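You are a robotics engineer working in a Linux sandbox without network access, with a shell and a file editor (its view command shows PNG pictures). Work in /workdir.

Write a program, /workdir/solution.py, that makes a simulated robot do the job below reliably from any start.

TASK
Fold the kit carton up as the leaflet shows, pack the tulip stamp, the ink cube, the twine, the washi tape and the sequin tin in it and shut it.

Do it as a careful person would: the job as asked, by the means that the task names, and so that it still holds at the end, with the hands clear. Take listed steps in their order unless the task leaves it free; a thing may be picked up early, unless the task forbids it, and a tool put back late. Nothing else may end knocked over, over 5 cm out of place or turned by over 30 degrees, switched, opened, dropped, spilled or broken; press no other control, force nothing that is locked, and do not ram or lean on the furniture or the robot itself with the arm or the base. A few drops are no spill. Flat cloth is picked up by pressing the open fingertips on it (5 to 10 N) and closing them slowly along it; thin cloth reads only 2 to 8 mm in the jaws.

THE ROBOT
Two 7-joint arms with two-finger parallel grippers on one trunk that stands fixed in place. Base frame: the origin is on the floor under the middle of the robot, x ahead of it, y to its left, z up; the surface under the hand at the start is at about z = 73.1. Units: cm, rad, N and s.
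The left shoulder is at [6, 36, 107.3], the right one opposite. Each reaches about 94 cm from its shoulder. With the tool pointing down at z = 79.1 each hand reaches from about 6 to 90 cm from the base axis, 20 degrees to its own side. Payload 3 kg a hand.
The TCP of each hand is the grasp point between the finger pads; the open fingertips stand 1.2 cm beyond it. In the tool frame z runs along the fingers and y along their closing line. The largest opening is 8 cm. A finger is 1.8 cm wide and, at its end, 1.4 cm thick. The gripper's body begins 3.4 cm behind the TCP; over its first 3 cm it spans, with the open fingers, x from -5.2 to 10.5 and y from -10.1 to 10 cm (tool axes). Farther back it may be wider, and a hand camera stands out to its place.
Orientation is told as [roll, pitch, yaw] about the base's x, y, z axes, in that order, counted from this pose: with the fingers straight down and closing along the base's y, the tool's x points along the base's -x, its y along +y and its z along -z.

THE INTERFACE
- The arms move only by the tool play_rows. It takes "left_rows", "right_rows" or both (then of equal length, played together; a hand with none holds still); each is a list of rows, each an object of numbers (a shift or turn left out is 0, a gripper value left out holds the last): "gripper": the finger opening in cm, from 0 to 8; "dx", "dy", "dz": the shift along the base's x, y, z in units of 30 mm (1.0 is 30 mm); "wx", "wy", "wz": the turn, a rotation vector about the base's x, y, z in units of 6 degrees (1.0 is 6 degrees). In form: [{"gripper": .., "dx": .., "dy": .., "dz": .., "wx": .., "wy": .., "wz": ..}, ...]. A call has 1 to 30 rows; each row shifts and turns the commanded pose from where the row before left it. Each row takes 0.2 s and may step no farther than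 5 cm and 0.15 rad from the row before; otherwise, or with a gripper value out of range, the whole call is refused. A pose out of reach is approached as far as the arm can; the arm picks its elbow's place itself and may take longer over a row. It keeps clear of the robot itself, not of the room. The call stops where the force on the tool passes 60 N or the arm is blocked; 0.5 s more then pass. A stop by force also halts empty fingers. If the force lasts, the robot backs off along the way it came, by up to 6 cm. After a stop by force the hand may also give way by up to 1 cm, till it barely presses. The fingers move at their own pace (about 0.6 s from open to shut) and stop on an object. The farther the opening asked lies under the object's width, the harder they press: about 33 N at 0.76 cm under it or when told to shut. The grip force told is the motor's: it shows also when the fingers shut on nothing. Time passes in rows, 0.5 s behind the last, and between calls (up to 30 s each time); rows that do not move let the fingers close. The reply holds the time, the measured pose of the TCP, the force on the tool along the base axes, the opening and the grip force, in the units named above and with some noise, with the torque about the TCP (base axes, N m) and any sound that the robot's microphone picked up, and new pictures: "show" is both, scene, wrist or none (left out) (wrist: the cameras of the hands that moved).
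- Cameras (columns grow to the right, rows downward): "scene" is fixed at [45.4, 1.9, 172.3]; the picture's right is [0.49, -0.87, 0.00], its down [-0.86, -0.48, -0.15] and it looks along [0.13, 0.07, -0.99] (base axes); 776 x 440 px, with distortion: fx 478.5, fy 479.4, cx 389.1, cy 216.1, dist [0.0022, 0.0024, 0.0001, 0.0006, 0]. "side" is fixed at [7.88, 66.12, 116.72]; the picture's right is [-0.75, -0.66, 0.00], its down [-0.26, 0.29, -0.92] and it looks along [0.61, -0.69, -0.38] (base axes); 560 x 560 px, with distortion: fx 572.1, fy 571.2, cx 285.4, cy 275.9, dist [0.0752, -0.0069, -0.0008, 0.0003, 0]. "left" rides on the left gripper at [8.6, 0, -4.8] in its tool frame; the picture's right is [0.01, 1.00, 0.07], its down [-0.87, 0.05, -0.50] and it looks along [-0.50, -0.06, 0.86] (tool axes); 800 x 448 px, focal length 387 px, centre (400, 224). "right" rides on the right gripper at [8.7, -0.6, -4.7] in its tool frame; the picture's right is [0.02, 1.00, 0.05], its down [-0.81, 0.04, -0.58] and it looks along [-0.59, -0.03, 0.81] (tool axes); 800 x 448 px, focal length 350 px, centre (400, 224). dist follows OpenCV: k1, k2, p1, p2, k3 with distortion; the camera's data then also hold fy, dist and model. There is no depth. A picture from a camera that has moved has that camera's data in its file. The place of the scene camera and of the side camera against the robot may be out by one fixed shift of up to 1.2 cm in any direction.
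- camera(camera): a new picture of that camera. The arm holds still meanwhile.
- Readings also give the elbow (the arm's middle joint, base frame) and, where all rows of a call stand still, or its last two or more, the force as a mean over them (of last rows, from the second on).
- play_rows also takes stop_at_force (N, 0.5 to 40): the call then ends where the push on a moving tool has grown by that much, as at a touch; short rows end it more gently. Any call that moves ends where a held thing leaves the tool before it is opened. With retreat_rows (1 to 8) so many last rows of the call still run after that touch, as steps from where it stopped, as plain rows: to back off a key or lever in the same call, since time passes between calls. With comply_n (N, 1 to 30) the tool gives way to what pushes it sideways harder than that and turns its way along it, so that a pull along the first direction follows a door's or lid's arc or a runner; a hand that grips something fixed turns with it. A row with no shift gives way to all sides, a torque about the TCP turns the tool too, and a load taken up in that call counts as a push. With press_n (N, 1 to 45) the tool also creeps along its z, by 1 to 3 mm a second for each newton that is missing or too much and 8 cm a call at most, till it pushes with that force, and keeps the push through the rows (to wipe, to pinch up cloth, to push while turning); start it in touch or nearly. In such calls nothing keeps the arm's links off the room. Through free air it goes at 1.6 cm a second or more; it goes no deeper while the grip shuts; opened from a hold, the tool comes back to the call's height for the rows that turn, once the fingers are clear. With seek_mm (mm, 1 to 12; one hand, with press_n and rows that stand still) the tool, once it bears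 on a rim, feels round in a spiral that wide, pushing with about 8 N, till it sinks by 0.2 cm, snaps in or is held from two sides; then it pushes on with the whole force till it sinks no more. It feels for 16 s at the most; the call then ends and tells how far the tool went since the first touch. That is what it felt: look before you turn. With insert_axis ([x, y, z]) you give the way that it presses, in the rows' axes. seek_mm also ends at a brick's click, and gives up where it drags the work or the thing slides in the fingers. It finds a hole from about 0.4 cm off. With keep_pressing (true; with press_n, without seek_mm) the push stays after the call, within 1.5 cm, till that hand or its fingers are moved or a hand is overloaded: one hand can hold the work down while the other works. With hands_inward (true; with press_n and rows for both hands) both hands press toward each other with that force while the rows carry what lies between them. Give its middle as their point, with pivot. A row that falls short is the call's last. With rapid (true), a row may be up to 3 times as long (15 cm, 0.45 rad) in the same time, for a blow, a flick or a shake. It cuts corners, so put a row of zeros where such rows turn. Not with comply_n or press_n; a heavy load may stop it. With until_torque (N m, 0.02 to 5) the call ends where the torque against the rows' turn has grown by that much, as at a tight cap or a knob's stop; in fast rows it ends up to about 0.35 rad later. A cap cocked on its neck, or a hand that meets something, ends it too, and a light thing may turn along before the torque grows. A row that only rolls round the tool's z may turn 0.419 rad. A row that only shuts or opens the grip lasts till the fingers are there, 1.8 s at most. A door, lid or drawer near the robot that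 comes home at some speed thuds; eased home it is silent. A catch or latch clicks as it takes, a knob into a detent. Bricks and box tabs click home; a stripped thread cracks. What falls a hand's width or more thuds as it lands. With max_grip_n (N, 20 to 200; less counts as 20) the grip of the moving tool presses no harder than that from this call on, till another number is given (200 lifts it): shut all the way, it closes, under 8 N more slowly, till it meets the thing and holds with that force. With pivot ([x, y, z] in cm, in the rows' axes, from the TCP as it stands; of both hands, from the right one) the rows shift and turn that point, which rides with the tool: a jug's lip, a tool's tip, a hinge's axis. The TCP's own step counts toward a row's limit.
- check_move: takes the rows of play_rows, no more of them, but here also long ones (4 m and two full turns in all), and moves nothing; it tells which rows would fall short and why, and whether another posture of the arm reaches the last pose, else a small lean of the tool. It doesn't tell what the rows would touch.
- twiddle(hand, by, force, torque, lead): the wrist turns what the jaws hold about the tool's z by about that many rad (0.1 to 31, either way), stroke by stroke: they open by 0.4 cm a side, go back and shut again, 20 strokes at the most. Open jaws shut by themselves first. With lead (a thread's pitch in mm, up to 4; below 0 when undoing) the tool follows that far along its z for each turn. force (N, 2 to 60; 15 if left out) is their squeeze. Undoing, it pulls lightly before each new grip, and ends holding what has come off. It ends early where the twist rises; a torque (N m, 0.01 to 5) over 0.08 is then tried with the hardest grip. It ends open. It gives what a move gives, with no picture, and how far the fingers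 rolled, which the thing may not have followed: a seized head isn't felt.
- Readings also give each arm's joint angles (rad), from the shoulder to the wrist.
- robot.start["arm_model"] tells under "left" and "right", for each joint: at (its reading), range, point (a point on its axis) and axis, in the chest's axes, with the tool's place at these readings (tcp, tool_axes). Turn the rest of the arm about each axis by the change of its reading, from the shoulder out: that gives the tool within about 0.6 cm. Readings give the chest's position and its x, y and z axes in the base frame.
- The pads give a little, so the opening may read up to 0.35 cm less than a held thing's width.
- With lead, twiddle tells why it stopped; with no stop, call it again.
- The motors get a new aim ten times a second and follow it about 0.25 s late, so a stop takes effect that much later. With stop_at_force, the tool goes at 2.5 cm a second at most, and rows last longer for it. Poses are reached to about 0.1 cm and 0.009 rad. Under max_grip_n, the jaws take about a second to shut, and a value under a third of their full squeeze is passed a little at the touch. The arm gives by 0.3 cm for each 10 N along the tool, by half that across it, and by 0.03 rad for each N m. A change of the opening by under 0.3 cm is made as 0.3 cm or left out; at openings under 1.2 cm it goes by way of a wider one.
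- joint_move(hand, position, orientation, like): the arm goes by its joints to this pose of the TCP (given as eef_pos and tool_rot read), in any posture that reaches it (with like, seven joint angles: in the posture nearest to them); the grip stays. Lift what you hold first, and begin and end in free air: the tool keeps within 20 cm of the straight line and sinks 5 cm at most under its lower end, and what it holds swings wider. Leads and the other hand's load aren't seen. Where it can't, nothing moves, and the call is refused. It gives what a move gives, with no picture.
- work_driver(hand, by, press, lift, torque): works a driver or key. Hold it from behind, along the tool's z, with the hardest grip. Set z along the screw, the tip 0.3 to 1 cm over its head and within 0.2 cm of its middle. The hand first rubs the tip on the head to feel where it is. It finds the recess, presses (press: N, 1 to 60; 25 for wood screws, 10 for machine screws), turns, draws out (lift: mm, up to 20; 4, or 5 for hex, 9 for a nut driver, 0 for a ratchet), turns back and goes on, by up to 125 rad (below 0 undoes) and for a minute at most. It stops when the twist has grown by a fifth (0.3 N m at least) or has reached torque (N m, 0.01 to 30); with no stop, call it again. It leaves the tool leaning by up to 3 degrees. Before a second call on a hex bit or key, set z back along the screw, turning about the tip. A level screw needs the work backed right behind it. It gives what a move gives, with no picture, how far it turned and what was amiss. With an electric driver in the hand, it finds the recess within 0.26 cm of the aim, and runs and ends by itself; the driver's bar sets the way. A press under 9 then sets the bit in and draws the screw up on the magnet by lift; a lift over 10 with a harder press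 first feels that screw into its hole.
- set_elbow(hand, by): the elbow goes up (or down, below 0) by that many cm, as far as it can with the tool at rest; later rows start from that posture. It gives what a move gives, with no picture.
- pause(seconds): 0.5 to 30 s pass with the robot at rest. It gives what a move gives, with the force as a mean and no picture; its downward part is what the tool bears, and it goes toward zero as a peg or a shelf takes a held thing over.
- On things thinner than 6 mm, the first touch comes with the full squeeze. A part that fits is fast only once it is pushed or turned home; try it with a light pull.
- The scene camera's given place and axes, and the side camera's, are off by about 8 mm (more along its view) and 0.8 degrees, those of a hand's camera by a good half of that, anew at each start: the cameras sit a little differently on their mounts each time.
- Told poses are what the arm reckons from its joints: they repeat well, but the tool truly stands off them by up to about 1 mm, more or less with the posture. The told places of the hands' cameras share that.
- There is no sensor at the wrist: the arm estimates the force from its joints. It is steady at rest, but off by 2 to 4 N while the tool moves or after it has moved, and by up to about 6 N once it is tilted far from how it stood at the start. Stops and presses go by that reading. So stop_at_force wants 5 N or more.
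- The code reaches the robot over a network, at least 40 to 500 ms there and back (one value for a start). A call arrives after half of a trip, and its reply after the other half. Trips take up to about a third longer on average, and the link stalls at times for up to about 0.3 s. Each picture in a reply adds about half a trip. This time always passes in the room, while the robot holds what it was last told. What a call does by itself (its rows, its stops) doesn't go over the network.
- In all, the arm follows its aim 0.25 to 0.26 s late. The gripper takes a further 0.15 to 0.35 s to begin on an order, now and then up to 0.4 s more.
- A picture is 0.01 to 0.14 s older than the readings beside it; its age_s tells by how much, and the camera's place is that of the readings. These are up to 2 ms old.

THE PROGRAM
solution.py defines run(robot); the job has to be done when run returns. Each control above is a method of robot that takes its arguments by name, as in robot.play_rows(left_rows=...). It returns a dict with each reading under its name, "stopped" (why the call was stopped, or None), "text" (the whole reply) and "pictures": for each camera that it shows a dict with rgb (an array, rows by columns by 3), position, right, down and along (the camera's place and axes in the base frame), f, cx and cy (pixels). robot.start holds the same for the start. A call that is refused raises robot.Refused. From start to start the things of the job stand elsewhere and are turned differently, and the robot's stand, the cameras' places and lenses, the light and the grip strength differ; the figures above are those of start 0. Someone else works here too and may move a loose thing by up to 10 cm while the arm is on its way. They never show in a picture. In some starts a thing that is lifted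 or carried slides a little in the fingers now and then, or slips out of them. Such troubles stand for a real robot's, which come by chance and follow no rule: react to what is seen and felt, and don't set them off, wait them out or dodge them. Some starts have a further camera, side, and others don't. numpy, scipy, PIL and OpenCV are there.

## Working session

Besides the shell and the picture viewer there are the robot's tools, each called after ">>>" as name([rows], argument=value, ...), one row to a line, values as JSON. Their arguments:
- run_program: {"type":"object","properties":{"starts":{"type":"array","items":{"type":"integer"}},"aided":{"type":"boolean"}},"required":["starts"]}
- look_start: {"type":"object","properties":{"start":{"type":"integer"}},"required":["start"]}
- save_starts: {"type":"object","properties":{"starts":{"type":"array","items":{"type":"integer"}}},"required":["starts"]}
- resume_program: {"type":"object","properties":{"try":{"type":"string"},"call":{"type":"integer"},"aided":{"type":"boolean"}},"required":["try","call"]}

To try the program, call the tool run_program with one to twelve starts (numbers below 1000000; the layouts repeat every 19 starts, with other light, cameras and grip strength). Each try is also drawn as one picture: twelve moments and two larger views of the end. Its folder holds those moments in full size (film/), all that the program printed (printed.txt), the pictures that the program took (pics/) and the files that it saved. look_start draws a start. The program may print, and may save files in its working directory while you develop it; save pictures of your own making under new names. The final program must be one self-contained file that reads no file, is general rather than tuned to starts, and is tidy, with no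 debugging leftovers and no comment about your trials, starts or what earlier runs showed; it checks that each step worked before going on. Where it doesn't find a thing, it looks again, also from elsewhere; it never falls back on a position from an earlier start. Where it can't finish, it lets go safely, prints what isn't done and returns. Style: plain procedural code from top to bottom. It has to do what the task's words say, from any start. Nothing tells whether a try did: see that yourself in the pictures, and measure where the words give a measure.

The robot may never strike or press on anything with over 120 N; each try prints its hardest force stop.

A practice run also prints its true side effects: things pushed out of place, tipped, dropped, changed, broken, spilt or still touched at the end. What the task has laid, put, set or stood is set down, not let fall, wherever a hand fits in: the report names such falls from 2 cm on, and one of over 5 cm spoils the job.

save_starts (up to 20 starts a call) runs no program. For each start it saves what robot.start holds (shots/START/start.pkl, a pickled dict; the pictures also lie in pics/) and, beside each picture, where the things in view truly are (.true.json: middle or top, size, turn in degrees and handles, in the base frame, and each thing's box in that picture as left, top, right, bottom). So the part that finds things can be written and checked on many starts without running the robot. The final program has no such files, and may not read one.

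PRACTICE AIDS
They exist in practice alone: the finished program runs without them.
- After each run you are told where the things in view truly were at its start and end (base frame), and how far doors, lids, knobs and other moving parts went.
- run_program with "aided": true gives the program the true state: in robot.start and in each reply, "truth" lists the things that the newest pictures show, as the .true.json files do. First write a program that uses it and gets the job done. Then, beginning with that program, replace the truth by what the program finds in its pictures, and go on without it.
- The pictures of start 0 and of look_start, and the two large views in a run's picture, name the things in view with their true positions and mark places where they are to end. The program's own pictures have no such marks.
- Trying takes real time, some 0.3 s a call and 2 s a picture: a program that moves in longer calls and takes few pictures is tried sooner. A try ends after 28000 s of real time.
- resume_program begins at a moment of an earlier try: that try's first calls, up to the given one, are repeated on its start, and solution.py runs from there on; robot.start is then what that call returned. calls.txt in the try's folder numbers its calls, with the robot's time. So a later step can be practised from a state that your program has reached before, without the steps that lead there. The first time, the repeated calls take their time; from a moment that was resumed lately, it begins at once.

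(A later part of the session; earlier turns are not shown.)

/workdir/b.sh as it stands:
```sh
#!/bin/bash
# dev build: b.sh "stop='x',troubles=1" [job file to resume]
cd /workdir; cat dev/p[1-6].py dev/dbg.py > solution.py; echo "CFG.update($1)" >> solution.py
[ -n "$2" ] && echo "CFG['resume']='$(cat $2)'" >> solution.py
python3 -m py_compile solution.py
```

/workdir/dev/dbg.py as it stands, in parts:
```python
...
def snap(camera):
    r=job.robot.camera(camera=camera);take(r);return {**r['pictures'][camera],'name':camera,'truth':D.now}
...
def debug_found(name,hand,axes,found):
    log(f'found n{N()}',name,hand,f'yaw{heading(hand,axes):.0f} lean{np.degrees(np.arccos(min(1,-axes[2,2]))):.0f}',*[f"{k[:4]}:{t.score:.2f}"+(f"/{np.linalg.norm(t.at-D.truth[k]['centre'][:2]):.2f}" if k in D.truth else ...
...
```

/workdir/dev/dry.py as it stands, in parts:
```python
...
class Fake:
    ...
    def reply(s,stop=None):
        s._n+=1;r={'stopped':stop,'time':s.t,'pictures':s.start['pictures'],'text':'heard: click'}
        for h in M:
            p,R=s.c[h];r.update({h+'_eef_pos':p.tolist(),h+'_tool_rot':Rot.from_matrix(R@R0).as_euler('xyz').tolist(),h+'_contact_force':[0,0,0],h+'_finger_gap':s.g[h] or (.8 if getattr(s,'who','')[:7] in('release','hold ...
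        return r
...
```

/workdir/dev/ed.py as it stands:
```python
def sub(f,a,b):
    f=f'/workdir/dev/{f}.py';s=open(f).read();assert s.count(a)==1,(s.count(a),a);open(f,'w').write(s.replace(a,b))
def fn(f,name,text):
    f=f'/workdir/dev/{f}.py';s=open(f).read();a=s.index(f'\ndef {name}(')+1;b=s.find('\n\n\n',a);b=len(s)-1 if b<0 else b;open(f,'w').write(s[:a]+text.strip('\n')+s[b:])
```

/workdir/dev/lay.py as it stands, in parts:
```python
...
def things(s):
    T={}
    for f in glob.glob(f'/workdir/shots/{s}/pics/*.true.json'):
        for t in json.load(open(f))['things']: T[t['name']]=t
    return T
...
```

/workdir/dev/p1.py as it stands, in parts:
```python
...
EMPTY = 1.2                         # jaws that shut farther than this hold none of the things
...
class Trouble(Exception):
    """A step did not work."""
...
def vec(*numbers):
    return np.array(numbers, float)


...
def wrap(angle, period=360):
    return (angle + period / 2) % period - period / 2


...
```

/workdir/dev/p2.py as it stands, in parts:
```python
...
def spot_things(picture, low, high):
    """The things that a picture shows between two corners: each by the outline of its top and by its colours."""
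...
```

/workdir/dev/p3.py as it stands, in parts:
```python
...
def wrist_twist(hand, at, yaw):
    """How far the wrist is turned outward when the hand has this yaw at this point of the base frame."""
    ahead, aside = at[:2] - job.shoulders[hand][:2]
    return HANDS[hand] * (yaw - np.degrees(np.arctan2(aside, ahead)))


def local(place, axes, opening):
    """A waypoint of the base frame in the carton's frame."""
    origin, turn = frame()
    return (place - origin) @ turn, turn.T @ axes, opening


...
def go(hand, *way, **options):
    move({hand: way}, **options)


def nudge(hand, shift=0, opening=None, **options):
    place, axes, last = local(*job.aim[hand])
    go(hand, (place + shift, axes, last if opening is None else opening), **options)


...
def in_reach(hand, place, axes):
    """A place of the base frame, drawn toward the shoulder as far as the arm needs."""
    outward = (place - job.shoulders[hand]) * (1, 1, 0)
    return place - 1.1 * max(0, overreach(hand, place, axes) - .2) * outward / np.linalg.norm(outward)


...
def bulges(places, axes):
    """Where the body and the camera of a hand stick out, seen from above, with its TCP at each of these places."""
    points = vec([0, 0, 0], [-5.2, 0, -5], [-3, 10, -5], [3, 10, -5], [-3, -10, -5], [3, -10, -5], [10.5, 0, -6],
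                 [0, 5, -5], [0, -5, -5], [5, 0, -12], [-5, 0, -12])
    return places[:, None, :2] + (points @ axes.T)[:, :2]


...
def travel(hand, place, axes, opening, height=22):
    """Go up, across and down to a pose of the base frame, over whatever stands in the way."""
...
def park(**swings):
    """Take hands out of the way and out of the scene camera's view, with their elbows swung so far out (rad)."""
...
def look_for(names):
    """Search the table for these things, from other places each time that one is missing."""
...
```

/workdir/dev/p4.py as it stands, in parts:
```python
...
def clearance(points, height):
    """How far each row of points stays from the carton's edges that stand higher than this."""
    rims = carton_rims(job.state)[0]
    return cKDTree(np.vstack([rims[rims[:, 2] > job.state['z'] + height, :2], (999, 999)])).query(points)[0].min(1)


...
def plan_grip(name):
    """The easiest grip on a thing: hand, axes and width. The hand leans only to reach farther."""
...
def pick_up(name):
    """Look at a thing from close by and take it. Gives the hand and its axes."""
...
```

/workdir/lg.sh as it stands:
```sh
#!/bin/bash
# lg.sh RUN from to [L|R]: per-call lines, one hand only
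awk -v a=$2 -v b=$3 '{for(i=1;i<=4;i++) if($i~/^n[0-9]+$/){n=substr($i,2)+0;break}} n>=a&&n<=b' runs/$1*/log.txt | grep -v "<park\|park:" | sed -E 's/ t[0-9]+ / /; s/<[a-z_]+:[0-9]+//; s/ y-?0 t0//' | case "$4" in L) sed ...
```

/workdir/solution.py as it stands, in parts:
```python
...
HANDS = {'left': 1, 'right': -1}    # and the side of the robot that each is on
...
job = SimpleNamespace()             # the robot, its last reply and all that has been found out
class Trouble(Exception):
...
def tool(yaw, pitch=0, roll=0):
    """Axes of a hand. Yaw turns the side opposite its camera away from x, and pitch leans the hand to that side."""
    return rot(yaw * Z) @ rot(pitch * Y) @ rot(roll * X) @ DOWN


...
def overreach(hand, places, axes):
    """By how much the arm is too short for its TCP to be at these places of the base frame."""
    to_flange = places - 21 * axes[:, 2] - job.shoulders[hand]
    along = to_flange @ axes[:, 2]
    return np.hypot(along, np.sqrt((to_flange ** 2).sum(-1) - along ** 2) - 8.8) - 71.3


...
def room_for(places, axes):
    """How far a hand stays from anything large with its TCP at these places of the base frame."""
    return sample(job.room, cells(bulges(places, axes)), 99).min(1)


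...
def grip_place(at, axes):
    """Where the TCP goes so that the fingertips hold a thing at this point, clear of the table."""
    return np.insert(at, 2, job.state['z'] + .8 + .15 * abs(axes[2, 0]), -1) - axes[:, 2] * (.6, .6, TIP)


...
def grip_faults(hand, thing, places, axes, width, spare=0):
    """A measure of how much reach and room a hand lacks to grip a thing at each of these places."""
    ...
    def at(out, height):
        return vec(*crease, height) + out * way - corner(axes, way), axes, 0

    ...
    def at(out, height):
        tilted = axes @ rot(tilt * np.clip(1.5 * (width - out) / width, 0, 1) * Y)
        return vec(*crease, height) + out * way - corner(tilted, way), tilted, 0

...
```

```bash
cd /workdir && ./lg.sh 088 275 340 R | cut -c1-220
```

```text
look n275 lock_front seen154 err[0.05,0.10] y-0.3 !top=46/3 !inn=34/78
  n276 roll_inner_wall:1196 R[-0.20,-8.93,12.24] F[-1,-1,0] g8.0 C[-0.0,-0.1,0.1] nfe=91 ffe=92 tab[-8.57,8.50]
  n277 roll_inner_wall:1197 R[-0.12,-6.80,7.61] F[-1,-2,0] g7.14 C[-0.0,-0.1,0.2] fro=90 tab[-3.53,6.76]
  n278 roll_inner_wall:1197 R[-0.18,-7.07,4.67] F[-0,-0,1] g3.94 C[-0.0,-0.0,0.1] top=13 inn=114 tab[-4.41,2.80]
  n279 roll_inner_wall:1202 R[-0.15,-7.59,3.14] F[0,-0,3] g2.96 C[-0.0,-0.1,0.2] ffe=90 top=16 inn=134 tab[-5.93,1.42]
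  n280 seat_tabs:1215 R[-0.14,-7.43,3.53] F[-1,1,1] g3.59 C[-0.0,-0.1,0.2] inn=131 tab[-5.68,1.64]
  n281 seat_tabs:1216 R[-0.06,-8.03,3.34] F[-2,5,14] g1.6 C[-0.0,-0.1,0.2] top=32 tab[-6.92,0.82]
  n282 seat_tabs:1217 R[-0.04,-8.28,3.11] F[-3,0,11] g1.13 C[-0.0,-0.1,0.2] top=46 inn=128 tab[-7.62,0.57]
  n283 seat_tabs:1224 R[-0.09,-8.42,2.77] F[-1,5,5] g1.64 C[0.1,-0.1,0.2] top=49 inn=124 tab[-7.57,0.55]
  n284 seat_tabs:1215 R[-0.14,-8.03,2.79] F[-1,1,2] g2.26 C[0.1,-0.1,0.2] top=41 inn=126 tab[-7.05,0.72]
  n285 seat_tabs:1216 R[-0.14,-8.26,2.60] F[2,4,0] g1.21 C[0.1,-0.1,0.2] top=48 tab[-7.62,0.56]
  n286 seat_tabs:1217 R[-0.14,-8.42,2.57] F[-1,-1,-0] g0.9 C[0.1,-0.1,0.2] y0 t1 top=57 inn=123 bac=-3 lid=2 tab[-8.06,0.45]
  n287 seat_tabs:1221 R[-0.13,-8.36,2.64] F[-1,2,0] g0.97 C[0.1,-0.1,0.2] top=54 inn=125 bac=0 lid=0 tab[-8.00,0.47]
  n288 seat_tabs:1223 R[-0.00,-8.33,1.89] F[-11,-2,30] g1.29 C[0.1,-0.1,0.1] top=95 inn=86 tab[-8.07,0.04]heard: click, click
  n289 seat_tabs:1224 R[-0.08,-8.58,2.47] F[-0,0,-0] g1.6 C[0.1,-0.1,0.2] bac=-1 tab[-7.95,0.05]
  n290 free_tray:1275 R[-0.11,-8.55,2.48] F[-1,0,-1] g4.99 C[0.1,-0.1,0.2] tab[-7.95,0.05]
  n291 free_tray:1276 R[-0.11,-8.26,1.94] F[-12,-8,28] g4.99 C[0.1,-0.1,0.1] tab[-7.95,0.04]
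  n292 dwell:464 R[-0.07,-8.26,1.94] F[-11,-8,28] g4.99 C[0.1,-0.1,0.1]
  n293 lift:535 R[-0.13,-8.19,16.09] F[-1,0,-1] g4.99 C[0.1,-0.1,0.1]
  n294 lift:535 R[-0.04,-8.16,15.97] F[-1,0,-1] g4.99 C[0.1,-0.1,0.1] tab[-7.95,0.06]
look n296 require seen115 err[0.02,0.04] y-0.1 fro=90 !top=82/94 !inn=98/86
  n297 lift:535 R[-0.14,-8.10,15.97] F[-1,1,-1] g4.99 C[-0.0,-0.0,0.1]
  n299 lift:535 R[-0.18,-8.14,22.05] F[-1,1,-0] g4.99 C[-0.0,-0.0,0.1]
look n302 keep_track seen196 err[0.09,-0.01] y-0.1 top=82 inn=98
STEP 7 raise_back n302 at 56.59,-6.02,357.90,73.29
```

```bash
cd /workdir && cat dev/p2.py; head -5 runs/081_start319/printed.txt; head -5 runs/081_start321/printed.txt; cat dev/dbg.py
```

```text
# ---------------------------------------------------------------- seeing the table and the things

def bare_table(picture, around):
    """The cells where a picture shows the smooth surface that most of the cells in around belong to."""
    colours = from_above(picture, PLAN, 0)
    shown = colours[..., 1] > 0
    around = around & shown
    if around.sum() < 600:
        return around & False
    tones = cv2.medianBlur(np.log(colours + 15).astype(np.float32), 3)
    tint = np.dstack([np.diff(tones), tones[..., 1]])
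    bluer = around & (tint[..., 1] >= np.median(tint[around, 1]))
    off = abs(tint - np.median(tint[bluer], 0))
    smooth = cv2.morphologyEx(tones, cv2.MORPH_GRADIENT, disc(1)).max(-1) < .17
    _, patches = cv2.connectedComponents(cv2.erode(np.uint8(smooth & shown & (off < (.25, .2, 1)).all(-1)), disc(1)))
    sure = np.bincount(patches[around & (off < (.08, .06, .3)).all(-1) & (patches > 0)], minlength=patches.max() + 1)
    return cv2.dilate(np.uint8(sure[patches] > 60), disc(2)) > 0


def map_table(pictures):
    """Find the table's front left corner, the bare places on and beside it, and the room to anything large."""
    carton = cv2.dilate(footprint(job.state), disc(2)) > 0
    around = cv2.dilate(footprint(job.state), disc(12 / COARSE)) > carton
    around = max((bare_table(picture, around) & around for picture in pictures), key=np.sum)
    bare = np.any([bare_table(picture, around) for picture in pictures], 0)
    if bare.sum() < 500:
        raise Trouble('the table was not seen')
    fits = []
    for yaw in np.arange(-25, 25, .5):
        inward = PLAN[bare] @ rot(yaw * Z)[:2, :2] * (1, -1)
        corner = np.percentile(inward, .2, axis=0)
        fits.append(((inward < corner + 1.5).sum(), yaw, tuple(corner)))
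    _, yaw, corner = max(fits)
    axes = rot(yaw * Z)[:2, :2] * (1, -1)
    inward = PLAN @ axes - corner
    beside = (abs(inward - (15, -13)) < (13, 10)).all(-1) & ~carton
    bare |= np.any([bare_table(picture, beside) for picture in pictures], 0) & (inward[..., 1] < -1)
    for thing in job.things.values():
        bare |= np.linalg.norm(PLAN - thing.at, axis=-1) < 3.8
    job.bare = (bare | carton & (inward[..., 1] > 0)) & (inward[..., 0] > 0)
    covered = np.uint8(~bare & ~carton & (inward[..., 0] > 0))
    large = cv2.dilate(cv2.erode(covered, disc(3.5 / COARSE)), disc(5.5 / COARSE)) & covered
    outside, inside = (cv2.distanceTransform(mask, cv2.DIST_L2, 5) for mask in (1 - large, large))
    job.room = (outside - inside) * COARSE
    job.table = SimpleNamespace(corner=axes @ corner, axes=axes, yaw=yaw)


def edge_field(image, faint):
    """Strength and doubled direction of the edges in an image; steps well over faint all count alike."""
    down, right = np.gradient(cv2.GaussianBlur(image, (0, 0), .7).reshape(*image.shape[:2], -1), axis=(0, 1))
    field = np.dstack([(right ** 2 - down ** 2).sum(-1), (2 * right * down).sum(-1)])
    return field / (np.linalg.norm(field, axis=-1, keepdims=True) + faint ** 2)


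def outline_field(corners):
    """The edge field of the convex outline round these points, summing to one."""
    sides = ConvexHull(corners).equations
    beyond = (grid((-3.3, -3.3), (3.4, 3.4), FINE) @ sides[:, :2].T + sides[:, 2]).max(-1)
    field = edge_field(np.clip(.5 - beyond / FINE, 0, 1), 9)
    return (field / np.linalg.norm(field, axis=-1).sum()).astype(np.float32)


def shapes(name, picture):
    """How a thing may show in a picture: its size on the table, its yaw, whether it stands, and its outline."""
    size, symmetry = THINGS[name]
    face = vec(*cos_sin(np.arange(0, 360, 5))).T if len(size) == 1 else vec((1, 1), (1, -1), (-1, 1), (-1, -1))
    face = face * size / 2
    for scale in (.9, .95, 1, 1.05, 1.1):
        for yaw in np.arange(0, symmetry, 7.5):
            yield scale * vec(*size), yaw, False, scale * face @ rot(-yaw * Z)[:2, :2]
    if name in job.falls:
        ray = vec(*job.things[name].at, job.state['z'] + THING_HEIGHT) - picture['position']
        for along, up in (face.T, face.T[::-1])[:len(set(size))]:
            body = vec(*[(s * THING_HEIGHT / 2, y, z) for s in (1, -1) for y, z in zip(along, up + up.max())])
            for scale in (.93, 1, 1.07):
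                for yaw in np.arange(0, 180, 7.5):
                    corners = scale * body @ rot(-yaw * Z) - THING_HEIGHT * Z
                    corners = corners - np.outer(corners[:, 2], ray / ray[2])
                    yield scale * vec(THING_HEIGHT, np.ptp(along)), yaw, True, corners[:, :2]


def expectation(name, points):
    """How far a thing's shape alone counts at these points: where it last was or fell, any face may be up."""
    if name not in job.things:
        return 0
    away = {key: np.linalg.norm(points - thing.at, axis=-1) / 2 for key, thing in job.things.items()}
    free = np.all([away[key] > 1 for key in away if key != name and key not in job.falls], 0)
    if name in job.falls:
        away[name] = np.minimum(away[name], np.linalg.norm(points - job.falls[name], axis=-1) / 20)
    return (.88 - .3 * away[name] ** 2) * (away[name] < 1) * free


def spot_things(picture, low, high):
    """The things that a picture shows between two corners: each by the outline of its top and by its colours."""
    points = grid(low, high, FINE)
    colours = from_above(picture, points, THING_HEIGHT)
    tones = np.log(colours + 15)
    red, green, blue = np.moveaxis(tones, -1, 0)
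    field = edge_field(tones, .05)

    def mean(values, radius):
        patch = disc(radius / FINE)
        return cv2.filter2D(values.astype(np.float32), -1, patch / patch.sum())

    scarlet = (red - green > .55) & (red - blue > .5)
    leafy = (green - red > .08) & (green - blue > .25)
    purple = (np.minimum(red, blue) - green > .1) & (red + blue - 2 * green > .55) & (red - blue < .4)
    lettered = mean(np.linalg.norm(edge_field(tones, .1), axis=-1), 1.1)
    pale = np.clip((mean(green, 1.4) - cv2.erode(mean(green, .2), disc(2.7 / FINE))) / .3, 0, 1)
    cues = {'washi tape': mean(purple, 2.2) / .25,
            'ink cube': np.minimum(mean(scarlet, 2) / .08, mean(abs(red - blue) < .4, 1.4) / .4),
            'tulip stamp': np.minimum(mean(scarlet, 1.6) / .04, 4 * mean(red - blue > .3, 1.5) - 2),
            'twine': np.minimum(mean(leafy, 3) / .02 + .8, pale) * (lettered < .1),
            'sequin tin': pale * (lettered >= .1) * (mean(scarlet, 2) < .02)}
    shown = mean(colours[..., 1] == 0, 2) < .01
    allowed = np.interp(sample(job.room, cells(points)), (-4, -3.5, 0), (0, .9, 1)) * shown
    expected = {name: expectation(name, points) * shown for name in THINGS}
    found = {}
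    for name in sorted(THINGS, key=lambda name: expected[name].max() < .85):    # first those that were last seen here
        likely = np.clip(cues[name], expected[name], 1) * allowed
        for size, yaw, stands, corners in shapes(name, picture):
            outline = outline_field(corners)
            score = likely * sum(cv2.filter2D(field[..., i], -1, outline[..., i]) for i in (0, 1))
            best = np.unravel_index(score.argmax(), score.shape)
            if score[best] > (found[name].score if name in found else .45):
                found[name] = SimpleNamespace(at=points[best], size=size, yaw=yaw, stands=stands, score=score[best])
        if name in found and found[name].score > .7:
            allowed *= np.linalg.norm(points - found[name].at, axis=-1) > 2.5
    return found
lay_out: stopped in row 6 (right hand): the held thing left the tool; the commanded pose is now the measured one
lay_out: the sequin tin was not seen clearly
lay_out: the sequin tin was not seen clearly
lay_out: the sequin tin was not seen clearly
lay_out: the sequin tin was not seen clearly
pack: stopped in row 4 (right hand): the held thing left the tool; the commanded pose is now the measured one
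pack: the ink cube was not seen clearly
pack: the ink cube was not seen clearly
pack: the ink cube was not seen clearly
pack: the ink cube was not seen clearly


# ---- development only
import pickle, json, sys, base64, zlib
AB={'left side':'near side','right side':'far side','left front ear':'near front ear','right front ear':'far front ear','left back ear':'near back ear','right back ear':'far back ear','front wall':'front','wall top':'top','inner wall':'inner','back wall':'back','lid':'lid','left lid wing':'near wing','right lid wing':'far wing','lid flap':'flap'}
SH=lambda k:''.join(w[0] for w in k.split()) if ' ' in k else k[:3]
D=SimpleNamespace(truth={},now={},n0=0,troubles=0,last={})
CFG=dict(stop=None,troubles=2,resume=None)
class Halt(BaseException): pass
def log(*a):
    with open('log.txt','a') as f: print(*a,file=f)
def N(): return job.robot._n+D.n0
def take(r):
    D.now={t['name']:t for t in r.get('truth') or []};D.truth.update(D.now)
_note,_snap,_run=note,snap,run
def r1(v,n=1): return ','.join(f'{x:.{n}f}' for x in v)
def note(reply):
    _note(reply);take(reply);f=sys._getframe(1);who=[]
    while f and f.f_code.co_name not in('attempt','wrapped','run'):
        if f.f_code.co_name not in('move','go','nudge'): who.append(f'{f.f_code.co_name}:{f.f_lineno}')
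        f=f.f_back
    o,A=frame();s=f"  n{N()} t{reply['time']:.0f} {'<'.join(who[:2])}"
    for h in HANDS: s+=f" {h[0].upper()}[{r1((measured(h)[0]-o)@A,2)}] F[{r1(reply[h+'_contact_force']@A,0)}] g{reply[h+'_finger_gap']}"
    c=D.now.get('kit carton')
    if c: s+=f" C[{r1((c['centre']-o)@A)}] y{wrap(c['yaw']-job.state['yaw']):.0f} t{c['tilt']}"
    for k,v in AB.items():
        t=D.now.get('kit carton '+k)
        if t and abs(t['now']-D.last.get(k,0))>1.5: s+=f" {SH(v)}={t['now']:.0f}";D.last[k]=t['now']
    for k in [*THINGS,'model window wall','wall rack','carton leaflet']:
        t=D.now.get(k)
        if t and np.linalg.norm(vec(*t['centre'])-D.last.setdefault(k,t['centre']))>.3: s+=f" {k[:4]}[{r1(t['centre']-job.state['z']*Z)}]t{t['tilt']}";D.last[k]=t['centre']
    if 'lock_front' in s and all('kit carton '+k in D.now for k in('front wall','wall top','inner wall')):
        a=np.cumsum([D.now['kit carton '+k]['now'] for k in('front wall','wall top','inner wall')]);s+=f" tab[{r1(vec(-8.68,.15)+sum(l*vec(*cos_sin(b))*(-1,1) for l,b in zip((5.1,.66,5.16),a)),2)}]"
    if reply['stopped']: s+=' STOP:'+reply['stopped'][11:100]
    s+=' '.join(re.findall('heard:.*',reply['text']))
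    log(s)
    with open('replies.jsonl','a') as f: print(json.dumps({'n':N(),'who':who,**{k:v for k,v in reply.items() if k not in('pictures','truth')}},default=str),file=f)
def snap(camera):
    r=job.robot.camera(camera=camera);take(r);return {**r['pictures'][camera],'name':camera,'truth':D.now}
def debug_look(seen,pictures):
    s=f'look n{N()} {sys._getframe(2).f_code.co_name} seen{seen:.0f}';T={k:v for p in pictures for k,v in p['truth'].items()};c=T.get('kit carton');o,A=frame()
    if c: s+=f" err[{r1(((o-c['centre'])@A)[:2],2)}] y{wrap(job.state['yaw']-c['yaw']):.1f}"
    for k,v in AB.items():
        t=T.get('kit carton '+k,{}).get('now')
        if t is not None and abs(t-job.state[v])>(10 if v in('top','inner') else 7): s+=f" !{SH(v)}={job.state[v]:.0f}/{t:.0f}"
        elif abs(job.state[v]-D.last.get(v+'_',0))>5: s+=f" {SH(v)}={job.state[v]:.0f}";D.last[v+'_']=job.state[v]
    log(s)
    with open('looks.jsonl','a') as f: print(json.dumps({'n':N(),'who':sys._getframe(2).f_code.co_name,'truth':T,'state':[[k,float(v)] for k,v in job.state.items()]}),file=f)
def debug_found(name,hand,axes,found):
    log(f'found n{N()}',name,hand,f'yaw{heading(hand,axes):.0f} lean{np.degrees(np.arccos(min(1,-axes[2,2]))):.0f}',*[f"{k[:4]}:{t.score:.2f}"+(f"/{np.linalg.norm(t.at-D.truth[k]['centre'][:2]):.2f}" if k in D.truth else f'@{r1(t.at)}') for k,t in found.items()])
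def debug_trouble(t):
    log(f'TROUBLE n{N()}',str(t)[:150]);D.troubles+=1
    if D.troubles>=CFG['troubles']: raise Halt
def debug_steps(steps):
    take(job.robot.start);first=0
    if CFG['resume']:
        first,D.n0,saved=pickle.loads(zlib.decompress(base64.b64decode(CFG['resume'])));vars(job).update(saved);D.n0-=job.robot._n
        for t in job.things.values(): t.stands=getattr(t,'stands',False)
        for h in HANDS:
            if np.linalg.norm(measured(h)[0]-job.aim[h][0])>2.6: job.aim[h]=(*measured(h),job.reply[h+'_finger_gap'])
    def wrap_step(i,step):
        def wrapped():
            saved={k:v for k,v in vars(job).items() if k not in('robot','reply','pictures')}
            open(f'job{i:02}_{N()}.b64','wb').write(base64.b64encode(zlib.compress(pickle.dumps((i,N(),saved)))))
            log(f"STEP {i} {step.__name__} n{N()} t{job.reply['time']:.0f} at",r1([job.state[k] for k in('x','y','yaw','z')],2))
            if CFG['stop'] in(i,step.__name__): raise Halt
            step()
        wrapped.__name__=step.__name__
        if step in FOLDS: FOLDS.append(wrapped)
        if step.__name__ in("lay_out","pack"): globals()[step.__name__]=wrapped
        return wrapped
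    return [wrap_step(i,s) for i,s in enumerate(steps)][first:]
def run(robot):
    if CFG['resume']:
        for h in HANDS: robot.start['pictures'].setdefault(h,{'position':Z,'along':Z})
        robot.start.setdefault('arm_model',{h:{'point':[Z]} for h in HANDS})
    try: _run(robot);log('END',N(),job.reply['time'])
    except Halt: pass
```

```bash
cd /workdir && ./b.sh "stop='raise_sides',troubles=4"
```

```text
(no output)
```

>>> run_program(starts=[319], aided=true)

```text
start 319: the program ran to its end; ended at 1495 s after 315 calls; force stops 0; side effects: none; picture: runs/089_start319/film.png
truly, at the start (base frame, cm): kit carton middle [60.9, -8.4, 73.0], turned -10.0 degrees; tulip stamp middle [73.7, 23.8, 74.1], turned 10.0 degrees; kit carton inside top [60.9, -8.3, 73.1], turned -10.0 degrees; ink cube middle [72.1, 16.2, 74.1], turned 84.0 degrees; twine middle [75.7, -20.3, 73.8], turned -6.0 degrees; washi tape middle [80.2, 3.7, 73.7], turned -167.0 degrees; sequin tin middle [80.4, -3.1, 73.8], turned 9.0 degrees; kit carton lid flap middle [66.6, 23.2, 73.0], turned to -0.0 degrees (shut 90.0, open 0.0); kit carton left front ear middle [48.4, -17.6, 73.0], turned to -0.0 degrees (shut 90.0, open 0.0); kit carton lid middle [64.8, 13.1, 73.0], turned to 0.0 degrees (shut 90.0, open 0.0); kit carton left lid wing middle [55.3, 15.2, 73.0], turned to 0.0 degrees (shut 90.0, open 0.0); model tulip middle [56.4, -39.0, 76.4], turned -94.0 degrees; kit carton inner wall middle [57.9, -25.1, 73.0], turned to 0.0 degrees (shut 90.0, open 0.0); kit carton wall top middle [58.4, -22.3, 73.0], turned to 0.0 degrees (shut 90.0, open 0.0); kit carton front wall middle [58.9, -19.5, 73.0], turned to -0.0 degrees (shut 90.0, open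 0.0); kit carton right lid wing middle [74.4, 11.7, 73.0], turned to 0.0 degrees (shut 90.0, open 0.0)
truly, at the end (base frame, cm): kit carton middle [60.9, -8.5, 73.0], turned -10.0 degrees; tulip stamp middle [74.1, 31.5, 73.8], turned 2.0 degrees; kit carton inside top [61.0, -8.3, 73.1], turned -10.0 degrees; ink cube middle [79.4, 38.0, 73.8], turned 60.0 degrees; twine middle [78.5, -20.1, 73.8], turned 23.0 degrees; washi tape middle [77.5, 47.0, 73.7], turned -167.0 degrees; sequin tin middle [79.9, -1.4, 75.0], turned 20.0 degrees; model tulip middle [56.4, -39.0, 76.4], turned -94.0 degrees; model desk top middle [53.3, -53.1, 73.3], turned -102.0 degrees; model drawer unit middle [62.3, -46.9, 75.9], turned -66.0 degrees; model book chest middle [52.2, -74.3, 74.4], turned -101.0 degrees; model window wall middle [67.0, -34.5, 79.1], turned -4.0 degrees; model clock wall middle [70.0, -40.1, 79.1], turned -4.0 degrees; wall rack middle [64.4, -36.7, 74.2], turned -94.0 degrees; model drawer unit middle [71.0, -50.6, 75.9], turned -73.0 degrees; model floor middle [67.0, -66.8, 73.7], turned -89.0 degrees
truly, parts that move: kit carton lid flap turns from 90 (shut) to 0 (open) degrees: -0 at the start, -0 to -0 on the way, 0 at the end; kit carton left front ear turns from 90 (shut) to 0 (open) degrees: -0 at the start, -0 to -0 on the way, 0 at the end; kit carton lid turns from 90 (shut) to 0 (open) degrees: 0 at the start, 0 to 0 on the way, 0 at the end; kit carton left lid wing turns from 90 (shut) to 0 (open) degrees: 0 at the start, 0 to 0 on the way, 0 at the end; kit carton inner wall turns from 90 (shut) to 0 (open) degrees: 0 at the start, 0 to 0 on the way, -0 at the end; kit carton wall top turns from 90 (shut) to 0 (open) degrees: 0 at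 the start, 0 to 0 on the way, -0 at the end; kit carton front wall turns from 90 (shut) to 0 (open) degrees: -0 at the start, -0 to -0 on the way, 0 at the end; kit carton right lid wing turns from 90 (shut) to 0 (open) degrees: 0 at the start, 0 to 0 on the way, 0 at the end
lay_out: stopped in row 12 (left hand): the held thing left the tool; the commanded pose is now the measured one
lay_out: the sequin tin was not seen clearly
lay_out: the sequin tin was not seen clearly
lay_out: the sequin tin was not seen clearly
```

```bash
cd /workdir && grep -n -E "TROUBLE|STEP|found" runs/089_start319/log.txt | cut -c1-200
```

```text
3:STEP 0 survey n3 t8 at 0.00,0.00,0.00,73.00
28:STEP 1 lay_out n41 t127 at 60.91,-8.46,349.66,72.79
31:found n45 tulip stamp left yaw8 lean0 ink :0.83/0.21 tuli:0.82/0.21
48:found n63 ink cube left yaw-8 lean0 ink :0.84/0.21 wash:0.56/2.90 sequ:0.56/33.67
66:found n82 washi tape left yaw-15 lean18 wash:0.92/0.30 sequ:0.95/0.32
74:TROUBLE n89 stopped in row 12 (left hand): the held thing left the tool; the commanded pose is now the measured one
81:STEP 1 lay_out n95 t273 at 60.89,-8.34,349.97,72.79
83:found n97 ['sequin tin'] left yaw0 lean0
89:found n106 sequin tin left yaw-15 lean18 sequ:0.49/1.26
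97:found n117 sequin tin left yaw-15 lean18 sequ:0.47/1.26
105:found n128 sequin tin left yaw-15 lean18 sequ:0.49/1.26
113:found n139 sequin tin left yaw-15 lean18 sequ:0.48/1.26
121:found n150 sequin tin left yaw-15 lean18 sequ:0.48/1.32
128:TROUBLE n159 the sequin tin was not seen clearly
130:STEP 1 lay_out n160 t659 at 60.89,-8.34,349.95,72.79
132:found n162 ['sequin tin'] left yaw0 lean0
138:found n171 twine right yaw0 lean0 twin:0.82/0.20
154:found n187 ['sequin tin'] left yaw0 lean0
160:found n196 sequin tin left yaw-15 lean18 sequ:0.48/1.26
168:found n207 sequin tin left yaw-15 lean18 sequ:0.48/1.26
176:found n218 sequin tin left yaw-15 lean18 sequ:0.49/1.26
184:found n229 sequin tin left yaw-15 lean18 sequ:0.49/1.26
192:found n240 sequin tin left yaw-15 lean18 sequ:0.49/1.12
201:TROUBLE n251 the sequin tin was not seen clearly
203:STEP 1 lay_out n252 t1144 at 60.89,-8.34,349.95,72.79
205:found n254 ['sequin tin'] left yaw0 lean0
211:found n263 sequin tin left yaw-15 lean18 sequ:0.47/1.26
219:found n274 sequin tin left yaw-15 lean18 sequ:0.47/1.26
227:found n285 sequin tin left yaw-15 lean18 sequ:0.48/1.26
235:found n296 sequin tin left yaw-15 lean18 sequ:0.49/1.26
243:found n307 sequin tin left yaw-15 lean18 sequ:0.48/1.26
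250:TROUBLE n316 the sequin tin was not seen clearly
```

```bash
cd /workdir && ./lg.sh 089 78 97 L | cut -c1-260; ls runs/089_start319/pics | sed -n 1,80p | tr '\n' ' '
```

```text
look n80 keep_track seen157 err[-0.04,0.16] y-0.0
  n81 travel:563 L[12.79,15.28,13.34] F[0,-0,1] g8.0 C[0.0,-0.2,0.2]
found n82 washi tape left yaw-15 lean18 wash:0.92/0.30 sequ:0.95/0.32
  n83 lift:535 L[12.77,15.28,16.01] F[-1,0,1] g8.0 C[0.0,-0.2,0.2]
  n84 travel:563 L[16.40,15.14,5.96] F[-0,-0,1] g6.79 C[0.0,-0.2,0.2]
  n85 pick_up:768 L[16.60,15.10,2.75] F[-2,1,10] g6.79 C[0.0,-0.2,0.2]
  n86 pick_up:770 L[16.36,15.19,2.02] F[-0,-0,1] g4.53 C[0.0,-0.2,0.2] sequ[79.9,-1.4,2.2]t86
  n87 lift:535 L[16.39,15.20,16.02] F[-0,-1,2] g4.53 C[0.0,-0.2,0.2] wash[80.2,3.6,15.0]t0
  n88 travel:563 L[6.10,56.74,8.21] F[-0,0,1] g4.53 C[0.0,-0.2,0.2] wash[77.4,46.5,7.2]t0
  n89 set_down:798 L[6.22,56.75,3.13] F[0,-0,1] g3.1 C[0.0,-0.2,0.2] wash[77.5,46.8,0.9]t0 STOP:row 12 (left hand): the held thing left the tool; the commanded pose is now the measured 
TROUBLE n89 stopped in row 12 (left hand): the held thing left the tool; the commanded pose is now the measured one
  n90 dwell:464 L[6.22,56.73,3.12] F[-0,-0,0] g0.0 C[0.0,-0.2,0.2]
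  n91 let_go:1464 L[6.22,56.73,3.12] F[0,0,0] g7.97 C[0.0,-0.2,0.2]
  n92 lift:535 L[6.23,56.76,17.95] F[-0,-1,-0] g7.97 C[0.0,-0.2,0.2]
  n93 lift:535 L[6.20,56.76,21.90] F[-0,-0,1] g7.97 C[0.0,-0.2,0.2]
STEP 1 lay_out n95 at 60.89,-8.34,349.97,72.79
look n97 keep_track seen157 err[-0.04,0.16] y-0.1
found n97 ['sequin tin'] left yaw0 lean0
000_left.json 000_left.png 000_right.json 000_right.png 000_scene.json 000_scene.png 000_side.json 000_side.png 004_scene.json 004_scene.png 007_left.json 007_left.png 009_left.json 009_left.png 012_left.json 012_left.png 015_left.json 015_left.png 020_right.json 020_right.png 023_right.json 023_right.png 025_right.json 025_right.png 029_right.json 029_right.png 035_left.json 035_left.png 039_right.json 039_right.png 041_scene.json 041_scene.png 044_left.json 044_left.png 045_scene.json 045_scene.png 050_left.json 050_left.png 051_scene.json 051_scene.png 055_left.json 055_left.png 056_scene.json 056_scene.png 059_left.json 059_left.png 078_left.json 078_left.png 079_scene.json 079_scene.png 081_left.json 081_left.png 101_left.json 101_left.png 102_scene.json 102_scene.png 104_left.json 104_left.png 121_left.json 121_left.png 122_scene.json 122_scene.png 124_left.json 124_left.png 128_right.json 128_right.png 130_scene.json 130_scene.png 133_left.json 133_left.png 137_left.json 137_left.png 141_right.json 141_right.png 143_scene.json 143_scene.png 146_left.json 146_left.png 150_left.json 150_left.png 
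```

```bash
cd /workdir && export OMP_NUM_THREADS=1 OPENBLAS_NUM_THREADS=1 && cat > /tmp/g.py <<'E'
import sys;sys.path.insert(0,'/workdir')
from solution import *
_,_,saved=pickle.loads(zlib.decompress(base64.b64decode(open('runs/089_start319/job01_41.b64').read())));vars(job).update(saved)
for k,t in job.things.items(): print(k,t)
thing=job.things['washi tape']
for hand in HANDS:
  for yaw in range(-90,91,15):
    s=''
    for pitch in (0,-10,-18):
        axes=tool(yaw,pitch);pl=grip_place(thing.at[None],axes)
        s+=f' {pitch}: over {overreach(hand,pl,axes)[0]:.1f} f {grip_faults(hand,thing,pl,axes,4.4)[0]:.1f} room {room_for(pl,axes)[0]:.1f}'
    print(hand,yaw,s)
E
python3 /tmp/g.py
```

```text
twine namespace(at=array([ 75.75, -20.2 ]), size=array([3.8]), yaw=np.float64(0.0), stands=False, score=np.float64(0.9443160891532898))
sequin tin namespace(at=array([80.1 , -3.25]), size=array([4.275]), yaw=np.float64(0.0), stands=False, score=np.float64(0.9404293983913713))
washi tape namespace(at=array([79.95,  3.5 ]), size=array([4.62]), yaw=np.float64(0.0), stands=False, score=np.float64(0.9268215909068074))
tulip stamp namespace(at=array([73.65, 23.75]), size=array([3.42, 4.18]), yaw=np.float64(7.5), stands=False, score=np.float64(0.8772797584533691))
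ink cube namespace(at=array([72. , 16.4]), size=array([3.55, 3.55]), yaw=np.float64(82.5), stands=False, score=np.float64(0.8528220653533936))
left -90  0: over 1.6 f 16.3 room -6.8 -10: over 0.3 f 9.7 room -6.6 -18: over -0.5 f 7.9 room -6.5
left -75  0: over 1.6 f 16.3 room -6.9 -10: over -0.4 f 7.9 room -6.5 -18: over -1.8 f 7.2 room -5.9
left -60  0: over 1.6 f 15.2 room -5.9 -10: over -1.0 f 6.4 room -5.2 -18: over -2.8 f 5.8 room -4.7
left -45  0: over 1.6 f 13.7 room -4.6 -10: over -1.4 f 5.1 room -4.1 -18: over -3.5 f 4.5 room -3.6
left -30  0: over 1.6 f 12.4 room -3.5 -10: over -1.6 f 3.5 room -2.7 -18: over -3.8 f 2.6 room -1.9
left -15  0: over 1.6 f 10.9 room -1.5 -10: over -1.6 f 1.6 room -0.4 -18: over -3.8 f 0.9 room 0.8
left 0  0: over 1.6 f 11.4 room -1.7 -10: over -1.4 f 2.3 room -0.6 -18: over -3.4 f 1.4 room 0.8
left 15  0: over 1.6 f 11.0 room -1.5 -10: over -0.9 f 1.9 room -0.4 -18: over -2.6 f 1.3 room 0.8
left 30  0: over 1.6 f 11.7 room -2.9 -10: over -0.3 f 2.7 room -1.9 -18: over -1.6 f 1.8 room -1.0
left 45  0: over 1.6 f 14.4 room -5.2 -10: over 0.5 f 7.7 room -4.3 -18: over -0.2 f 4.4 room -3.5
left 60  0: over 1.6 f 16.3 room -6.9 -10: over 1.3 f 14.5 room -6.5 -18: over 1.3 f 13.7 room -5.8
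left 75  0: over 1.6 f 16.2 room -6.8 -10: over 2.2 f 19.2 room -6.6 -18: over 2.9 f 22.6 room -6.5
left 90  0: over 1.6 f 16.3 room -6.8 -10: over 3.1 f 23.5 room -6.5 -18: over 4.5 f 30.1 room -6.1
right -90  0: over 4.6 f 31.4 room -6.8 -10: over 6.4 f 40.0 room -6.6 -18: over 8.0 f 47.8 room -6.5
right -75  0: over 4.6 f 31.4 room -6.9 -10: over 5.5 f 35.5 room -6.5 -18: over 6.4 f 39.3 room -5.9
right -60  0: over 4.6 f 30.3 room -5.9 -10: over 4.6 f 29.5 room -5.2 -18: over 4.8 f 29.7 room -4.7
right -45  0: over 4.6 f 28.8 room -4.6 -10: over 3.7 f 23.7 room -4.1 -18: over 3.2 f 20.6 room -3.6
right -30  0: over 4.6 f 27.5 room -3.5 -10: over 2.9 f 18.0 room -2.7 -18: over 1.8 f 11.6 room -1.9
right -15  0: over 4.6 f 26.0 room -1.5 -10: over 2.2 f 12.8 room -0.4 -18: over 0.6 f 4.1 room 0.8
right 0  0: over 4.6 f 26.6 room -1.7 -10: over 1.7 f 11.0 room -0.6 -18: over -0.2 f 1.4 room 0.8
right 15  0: over 4.6 f 26.1 room -1.5 -10: over 1.4 f 9.1 room -0.4 -18: over -0.7 f 1.3 room 0.8
right 30  0: over 4.6 f 26.9 room -2.9 -10: over 1.4 f 9.5 room -1.9 -18: over -0.8 f 1.8 room -1.0
right 45  0: over 4.6 f 29.5 room -5.2 -10: over 1.5 f 12.8 room -4.3 -18: over -0.6 f 4.4 room -3.5
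right 60  0: over 4.6 f 31.4 room -6.9 -10: over 1.8 f 17.1 room -6.5 -18: over -0.0 f 7.1 room -5.8
right 75  0: over 4.6 f 31.4 room -6.8 -10: over 2.4 f 20.0 room -6.6 -18: over 0.9 f 12.4 room -6.5
right 90  0: over 4.6 f 31.4 room -6.8 -10: over 3.1 f 23.5 room -6.5 -18: over 2.1 f 18.2 room -6.1
```

View /workdir/runs/089_start319/pics/104_left.png

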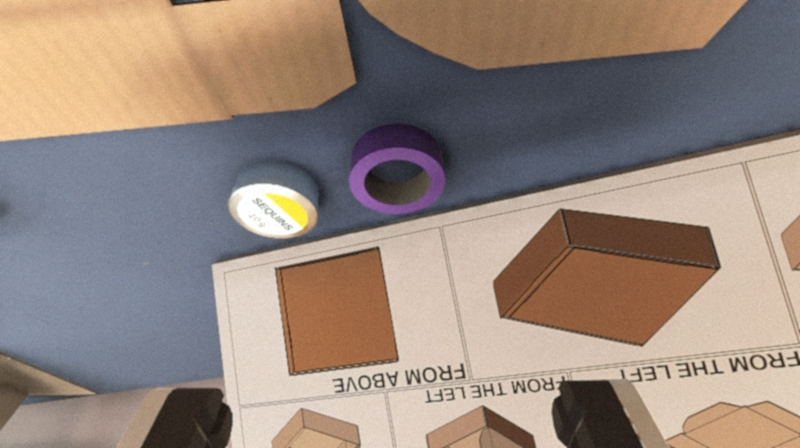

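```bash
cd /workdir/dev && python3 - <<'E'
from ed import *
fn('p4','grip_faults','''def finger_room(thing, places, axes, width):
    """How far the fingers, opened round a thing at each of these places, stay from the others and from the walls."""
    others = vec(*[other.at for other in job.things.values() if other is not thing])
    fingers = places[:, None, :2] + np.outer((-1, -.7, .7, 1), (width / 2 + 2) * axes[:2, 1])
    return np.minimum(np.linalg.norm(fingers[:, :, None] - others, axis=-1).min((1, 2)) - 2, clearance(fingers, 2))


def grip_faults(hand, thing, places, axes, width, spare=0):
    """A measure of how much reach and room a hand lacks to grip a thing at each of these places."""
    gap = finger_room(thing, places, axes, width) - spare / 2
    room = np.minimum(room_for(places, axes), clearance(bulges(places, axes), 6) - 2) - 2 * spare
    return vec(5 * (overreach(hand, places, axes) + spare), -room, (2 - room) / 6, 1.8 - gap).clip(0).sum(0)
''')
fn('p4','plan_grip','''def plan_grip(name):
    """The easiest grip on a thing: hand, axes and opening. The hand leans only to reach farther."""
    thing, grips = job.things[name], []
    for hand in HANDS:
        distance = np.linalg.norm(thing.at - job.shoulders[hand][:2])
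        for turn in range(-420, 421, 15):
            twist = wrist_twist(hand, thing.at, thing.yaw + turn)
            skew = abs(wrap(turn, 90)) * (len(thing.size) - 1)
            if skew > 30 or not -195 < twist < 90:
                continue
            width = thing.size[0 if abs(wrap(turn, 180)) > 45 else -1]
            for pitch in (0, -10, -18, 20, 33):
                axes = tool(thing.yaw + turn, pitch)
                grip = thing, grip_place(thing.at[None], axes), axes, width
                cost = abs(twist) / 10 + distance / 2 + skew ** 3 / 225 + abs(pitch) + 20 * bool(pitch) - 12 * width
                grips.append((cost + 60 * grip_faults(hand, *grip), hand, skew, grip))
    _, hand, skew, (_, place, axes, width) = min(grips, key=lambda grip: grip[0])
    return hand, axes, width + np.clip(2 * finger_room(thing, place, axes, width)[0] - 1.2, 1.3 + skew / 28, 2.4)
''')
fn('p4','pick_up','''def pick_up(name):
    """Look at a thing from close by and take it. Gives the hand and its axes."""
    park()
    for tries in range(5):
        hand, axes, _ = plan_grip(name)
        at = job.things[name].at
        park(**{other: 0 for other in HANDS if other != hand})
        travel(hand, grip_place(at, axes) - 12 * axes[:, 2], axes, 8)
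        found = spot_things(snap(hand), at - 14, at + 14)
        debug_found(name, hand, axes, found)  #D
        if name not in found or found[name].score < .55:
            if tries:
                job.falls.setdefault(name, at)      # it may have been tipped over
            look_for([name])
            continue
        job.things[name] = found[name]
        if np.linalg.norm(job.things[name].at - at) < 2.5 and plan_grip(name)[0] == hand:
            break
    else:
        raise Trouble(f'the {name} was not seen clearly')
    hand, axes, opening = plan_grip(name)
    place = in_reach(hand, grip_place(job.things[name].at, axes), axes)
    travel(hand, place + 4 * Z, axes, opening, 12)
    go(hand, local(place, axes, opening), step=.4, stop_at_force=12)
    if not job.reply['stopped']:
        nudge(hand, opening=0, hold=5, max_grip_n=25)
    if not EMPTY < job.reply[hand + '_finger_gap'] < opening - .5:
        raise Trouble(f'the {name} was not gripped')
    job.held = SimpleNamespace(name=name, origin=(hand, place, axes))
    return hand, axes
''')
E
cd .. && ls runs/089_start319/*.b64 && sed -n 88,97p runs/089_start319/calls.txt | cut -c1-150
```

```text
runs/089_start319/job00_3.b64
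runs/089_start319/job01_160.b64
runs/089_start319/job01_252.b64
runs/089_start319/job01_41.b64
runs/089_start319/job01_95.b64
88 257.5 s play_rows
89 260.2 s pause
90 262.7 s play_rows
91 265.4 s play_rows
92 267.3 s play_rows
93 272.0 s play_rows
94 273.2 s joint_move
95 273.4 s camera
96 273.7 s camera
97 281.5 s play_rows
```

```bash
cd /workdir && ./b.sh "stop='raise_sides',troubles=2" runs/089_start319/job01_95.b64
```

```text
(no output)
```

>>> resume_program(try="089_start319", call=94, aided=true)

```text
start 319: the program ran to its end; ended at 1668 s after 488 calls; force stops 0; side effects: none; picture: runs/090_start319/film.png
truly, at the start (base frame, cm): kit carton middle [60.9, -8.4, 73.0], turned -10.0 degrees; tulip stamp middle [73.7, 23.8, 74.1], turned 10.0 degrees; kit carton inside top [60.9, -8.3, 73.1], turned -10.0 degrees; ink cube middle [72.1, 16.2, 74.1], turned 84.0 degrees; twine middle [75.7, -20.3, 73.8], turned -6.0 degrees; washi tape middle [80.2, 3.7, 73.7], turned -167.0 degrees; sequin tin middle [80.4, -3.1, 73.8], turned 9.0 degrees; kit carton lid flap middle [66.6, 23.2, 73.0], turned to -0.0 degrees (shut 90.0, open 0.0); kit carton left front ear middle [48.4, -17.6, 73.0], turned to -0.0 degrees (shut 90.0, open 0.0); kit carton lid middle [64.8, 13.1, 73.0], turned to 0.0 degrees (shut 90.0, open 0.0); kit carton left lid wing middle [55.3, 15.2, 73.0], turned to 0.0 degrees (shut 90.0, open 0.0); model tulip middle [56.4, -39.0, 76.4], turned -94.0 degrees; kit carton inner wall middle [57.9, -25.1, 73.0], turned to 0.0 degrees (shut 90.0, open 0.0); kit carton wall top middle [58.4, -22.3, 73.0], turned to 0.0 degrees (shut 90.0, open 0.0); kit carton front wall middle [58.9, -19.5, 73.0], turned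 to -0.0 degrees (shut 90.0, open 0.0); kit carton right lid wing middle [74.4, 11.7, 73.0], turned to 0.0 degrees (shut 90.0, open 0.0)
truly, at the end (base frame, cm): kit carton middle [60.9, -8.5, 73.0], turned -10.0 degrees; tulip stamp middle [74.1, 31.5, 73.8], turned 2.0 degrees; kit carton inside top [61.0, -8.3, 73.1], turned -10.0 degrees; ink cube middle [79.4, 38.0, 73.8], turned 60.0 degrees; twine middle [78.5, -22.1, 73.8], turned 24.0 degrees; washi tape middle [77.5, 47.0, 73.7], turned -167.0 degrees; sequin tin middle [79.5, -16.5, 75.0], turned 59.0 degrees; kit carton right side middle [71.5, -10.4, 73.0], turned to 0.0 degrees (shut 90.0, open 0.0); kit carton right front ear middle [69.5, -21.4, 73.0], turned to 0.0 degrees (shut 90.0, open 0.0); kit carton right back ear middle [73.4, 0.6, 73.0], turned to 0.0 degrees (shut 90.0, open 0.0); model window wall middle [67.0, -34.5, 79.1], turned -4.0 degrees; kit carton front wall middle [58.9, -19.5, 73.0], turned to 0.0 degrees (shut 90.0, open 0.0); kit carton wall top middle [58.4, -22.3, 73.0], turned to -0.0 degrees (shut 90.0, open 0.0); kit carton inner wall middle [57.9, -25.1, 73.0], turned to -0.0 degrees (shut 90.0, open 0.0); model clock wall middle [70.0, -40.1, 79.1], turned -4.0 degrees; kit carton back wall middle [62.9, 2.6, 73.0], turned to -0.0 degrees (shut 90.0, open 0.0)
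truly, parts that move: kit carton lid flap turns from 90 (shut) to 0 (open) degrees: -0 at the start, -0 to -0 on the way, 0 at the end; kit carton left front ear turns from 90 (shut) to 0 (open) degrees: -0 at the start, -0 to -0 on the way, 0 at the end; kit carton lid turns from 90 (shut) to 0 (open) degrees: 0 at the start, 0 to 0 on the way, 0 at the end; kit carton left lid wing turns from 90 (shut) to 0 (open) degrees: 0 at the start, 0 to 0 on the way, 0 at the end; kit carton inner wall turns from 90 (shut) to 0 (open) degrees: 0 at the start, 0 to 0 on the way, -0 at the end; kit carton wall top turns from 90 (shut) to 0 (open) degrees: 0 at the start, 0 to 0 on the way, -0 at the end; kit carton front wall turns from 90 (shut) to 0 (open) degrees: -0 at the start, -0 to -0 on the way, 0 at the end; kit carton right lid wing turns from 90 (shut) to 0 (open) degrees: 0 at the start, 0 to 0 on the way, 0 at the end
lay_out: the things are still in the way
lay_out: the things are still in the way
```

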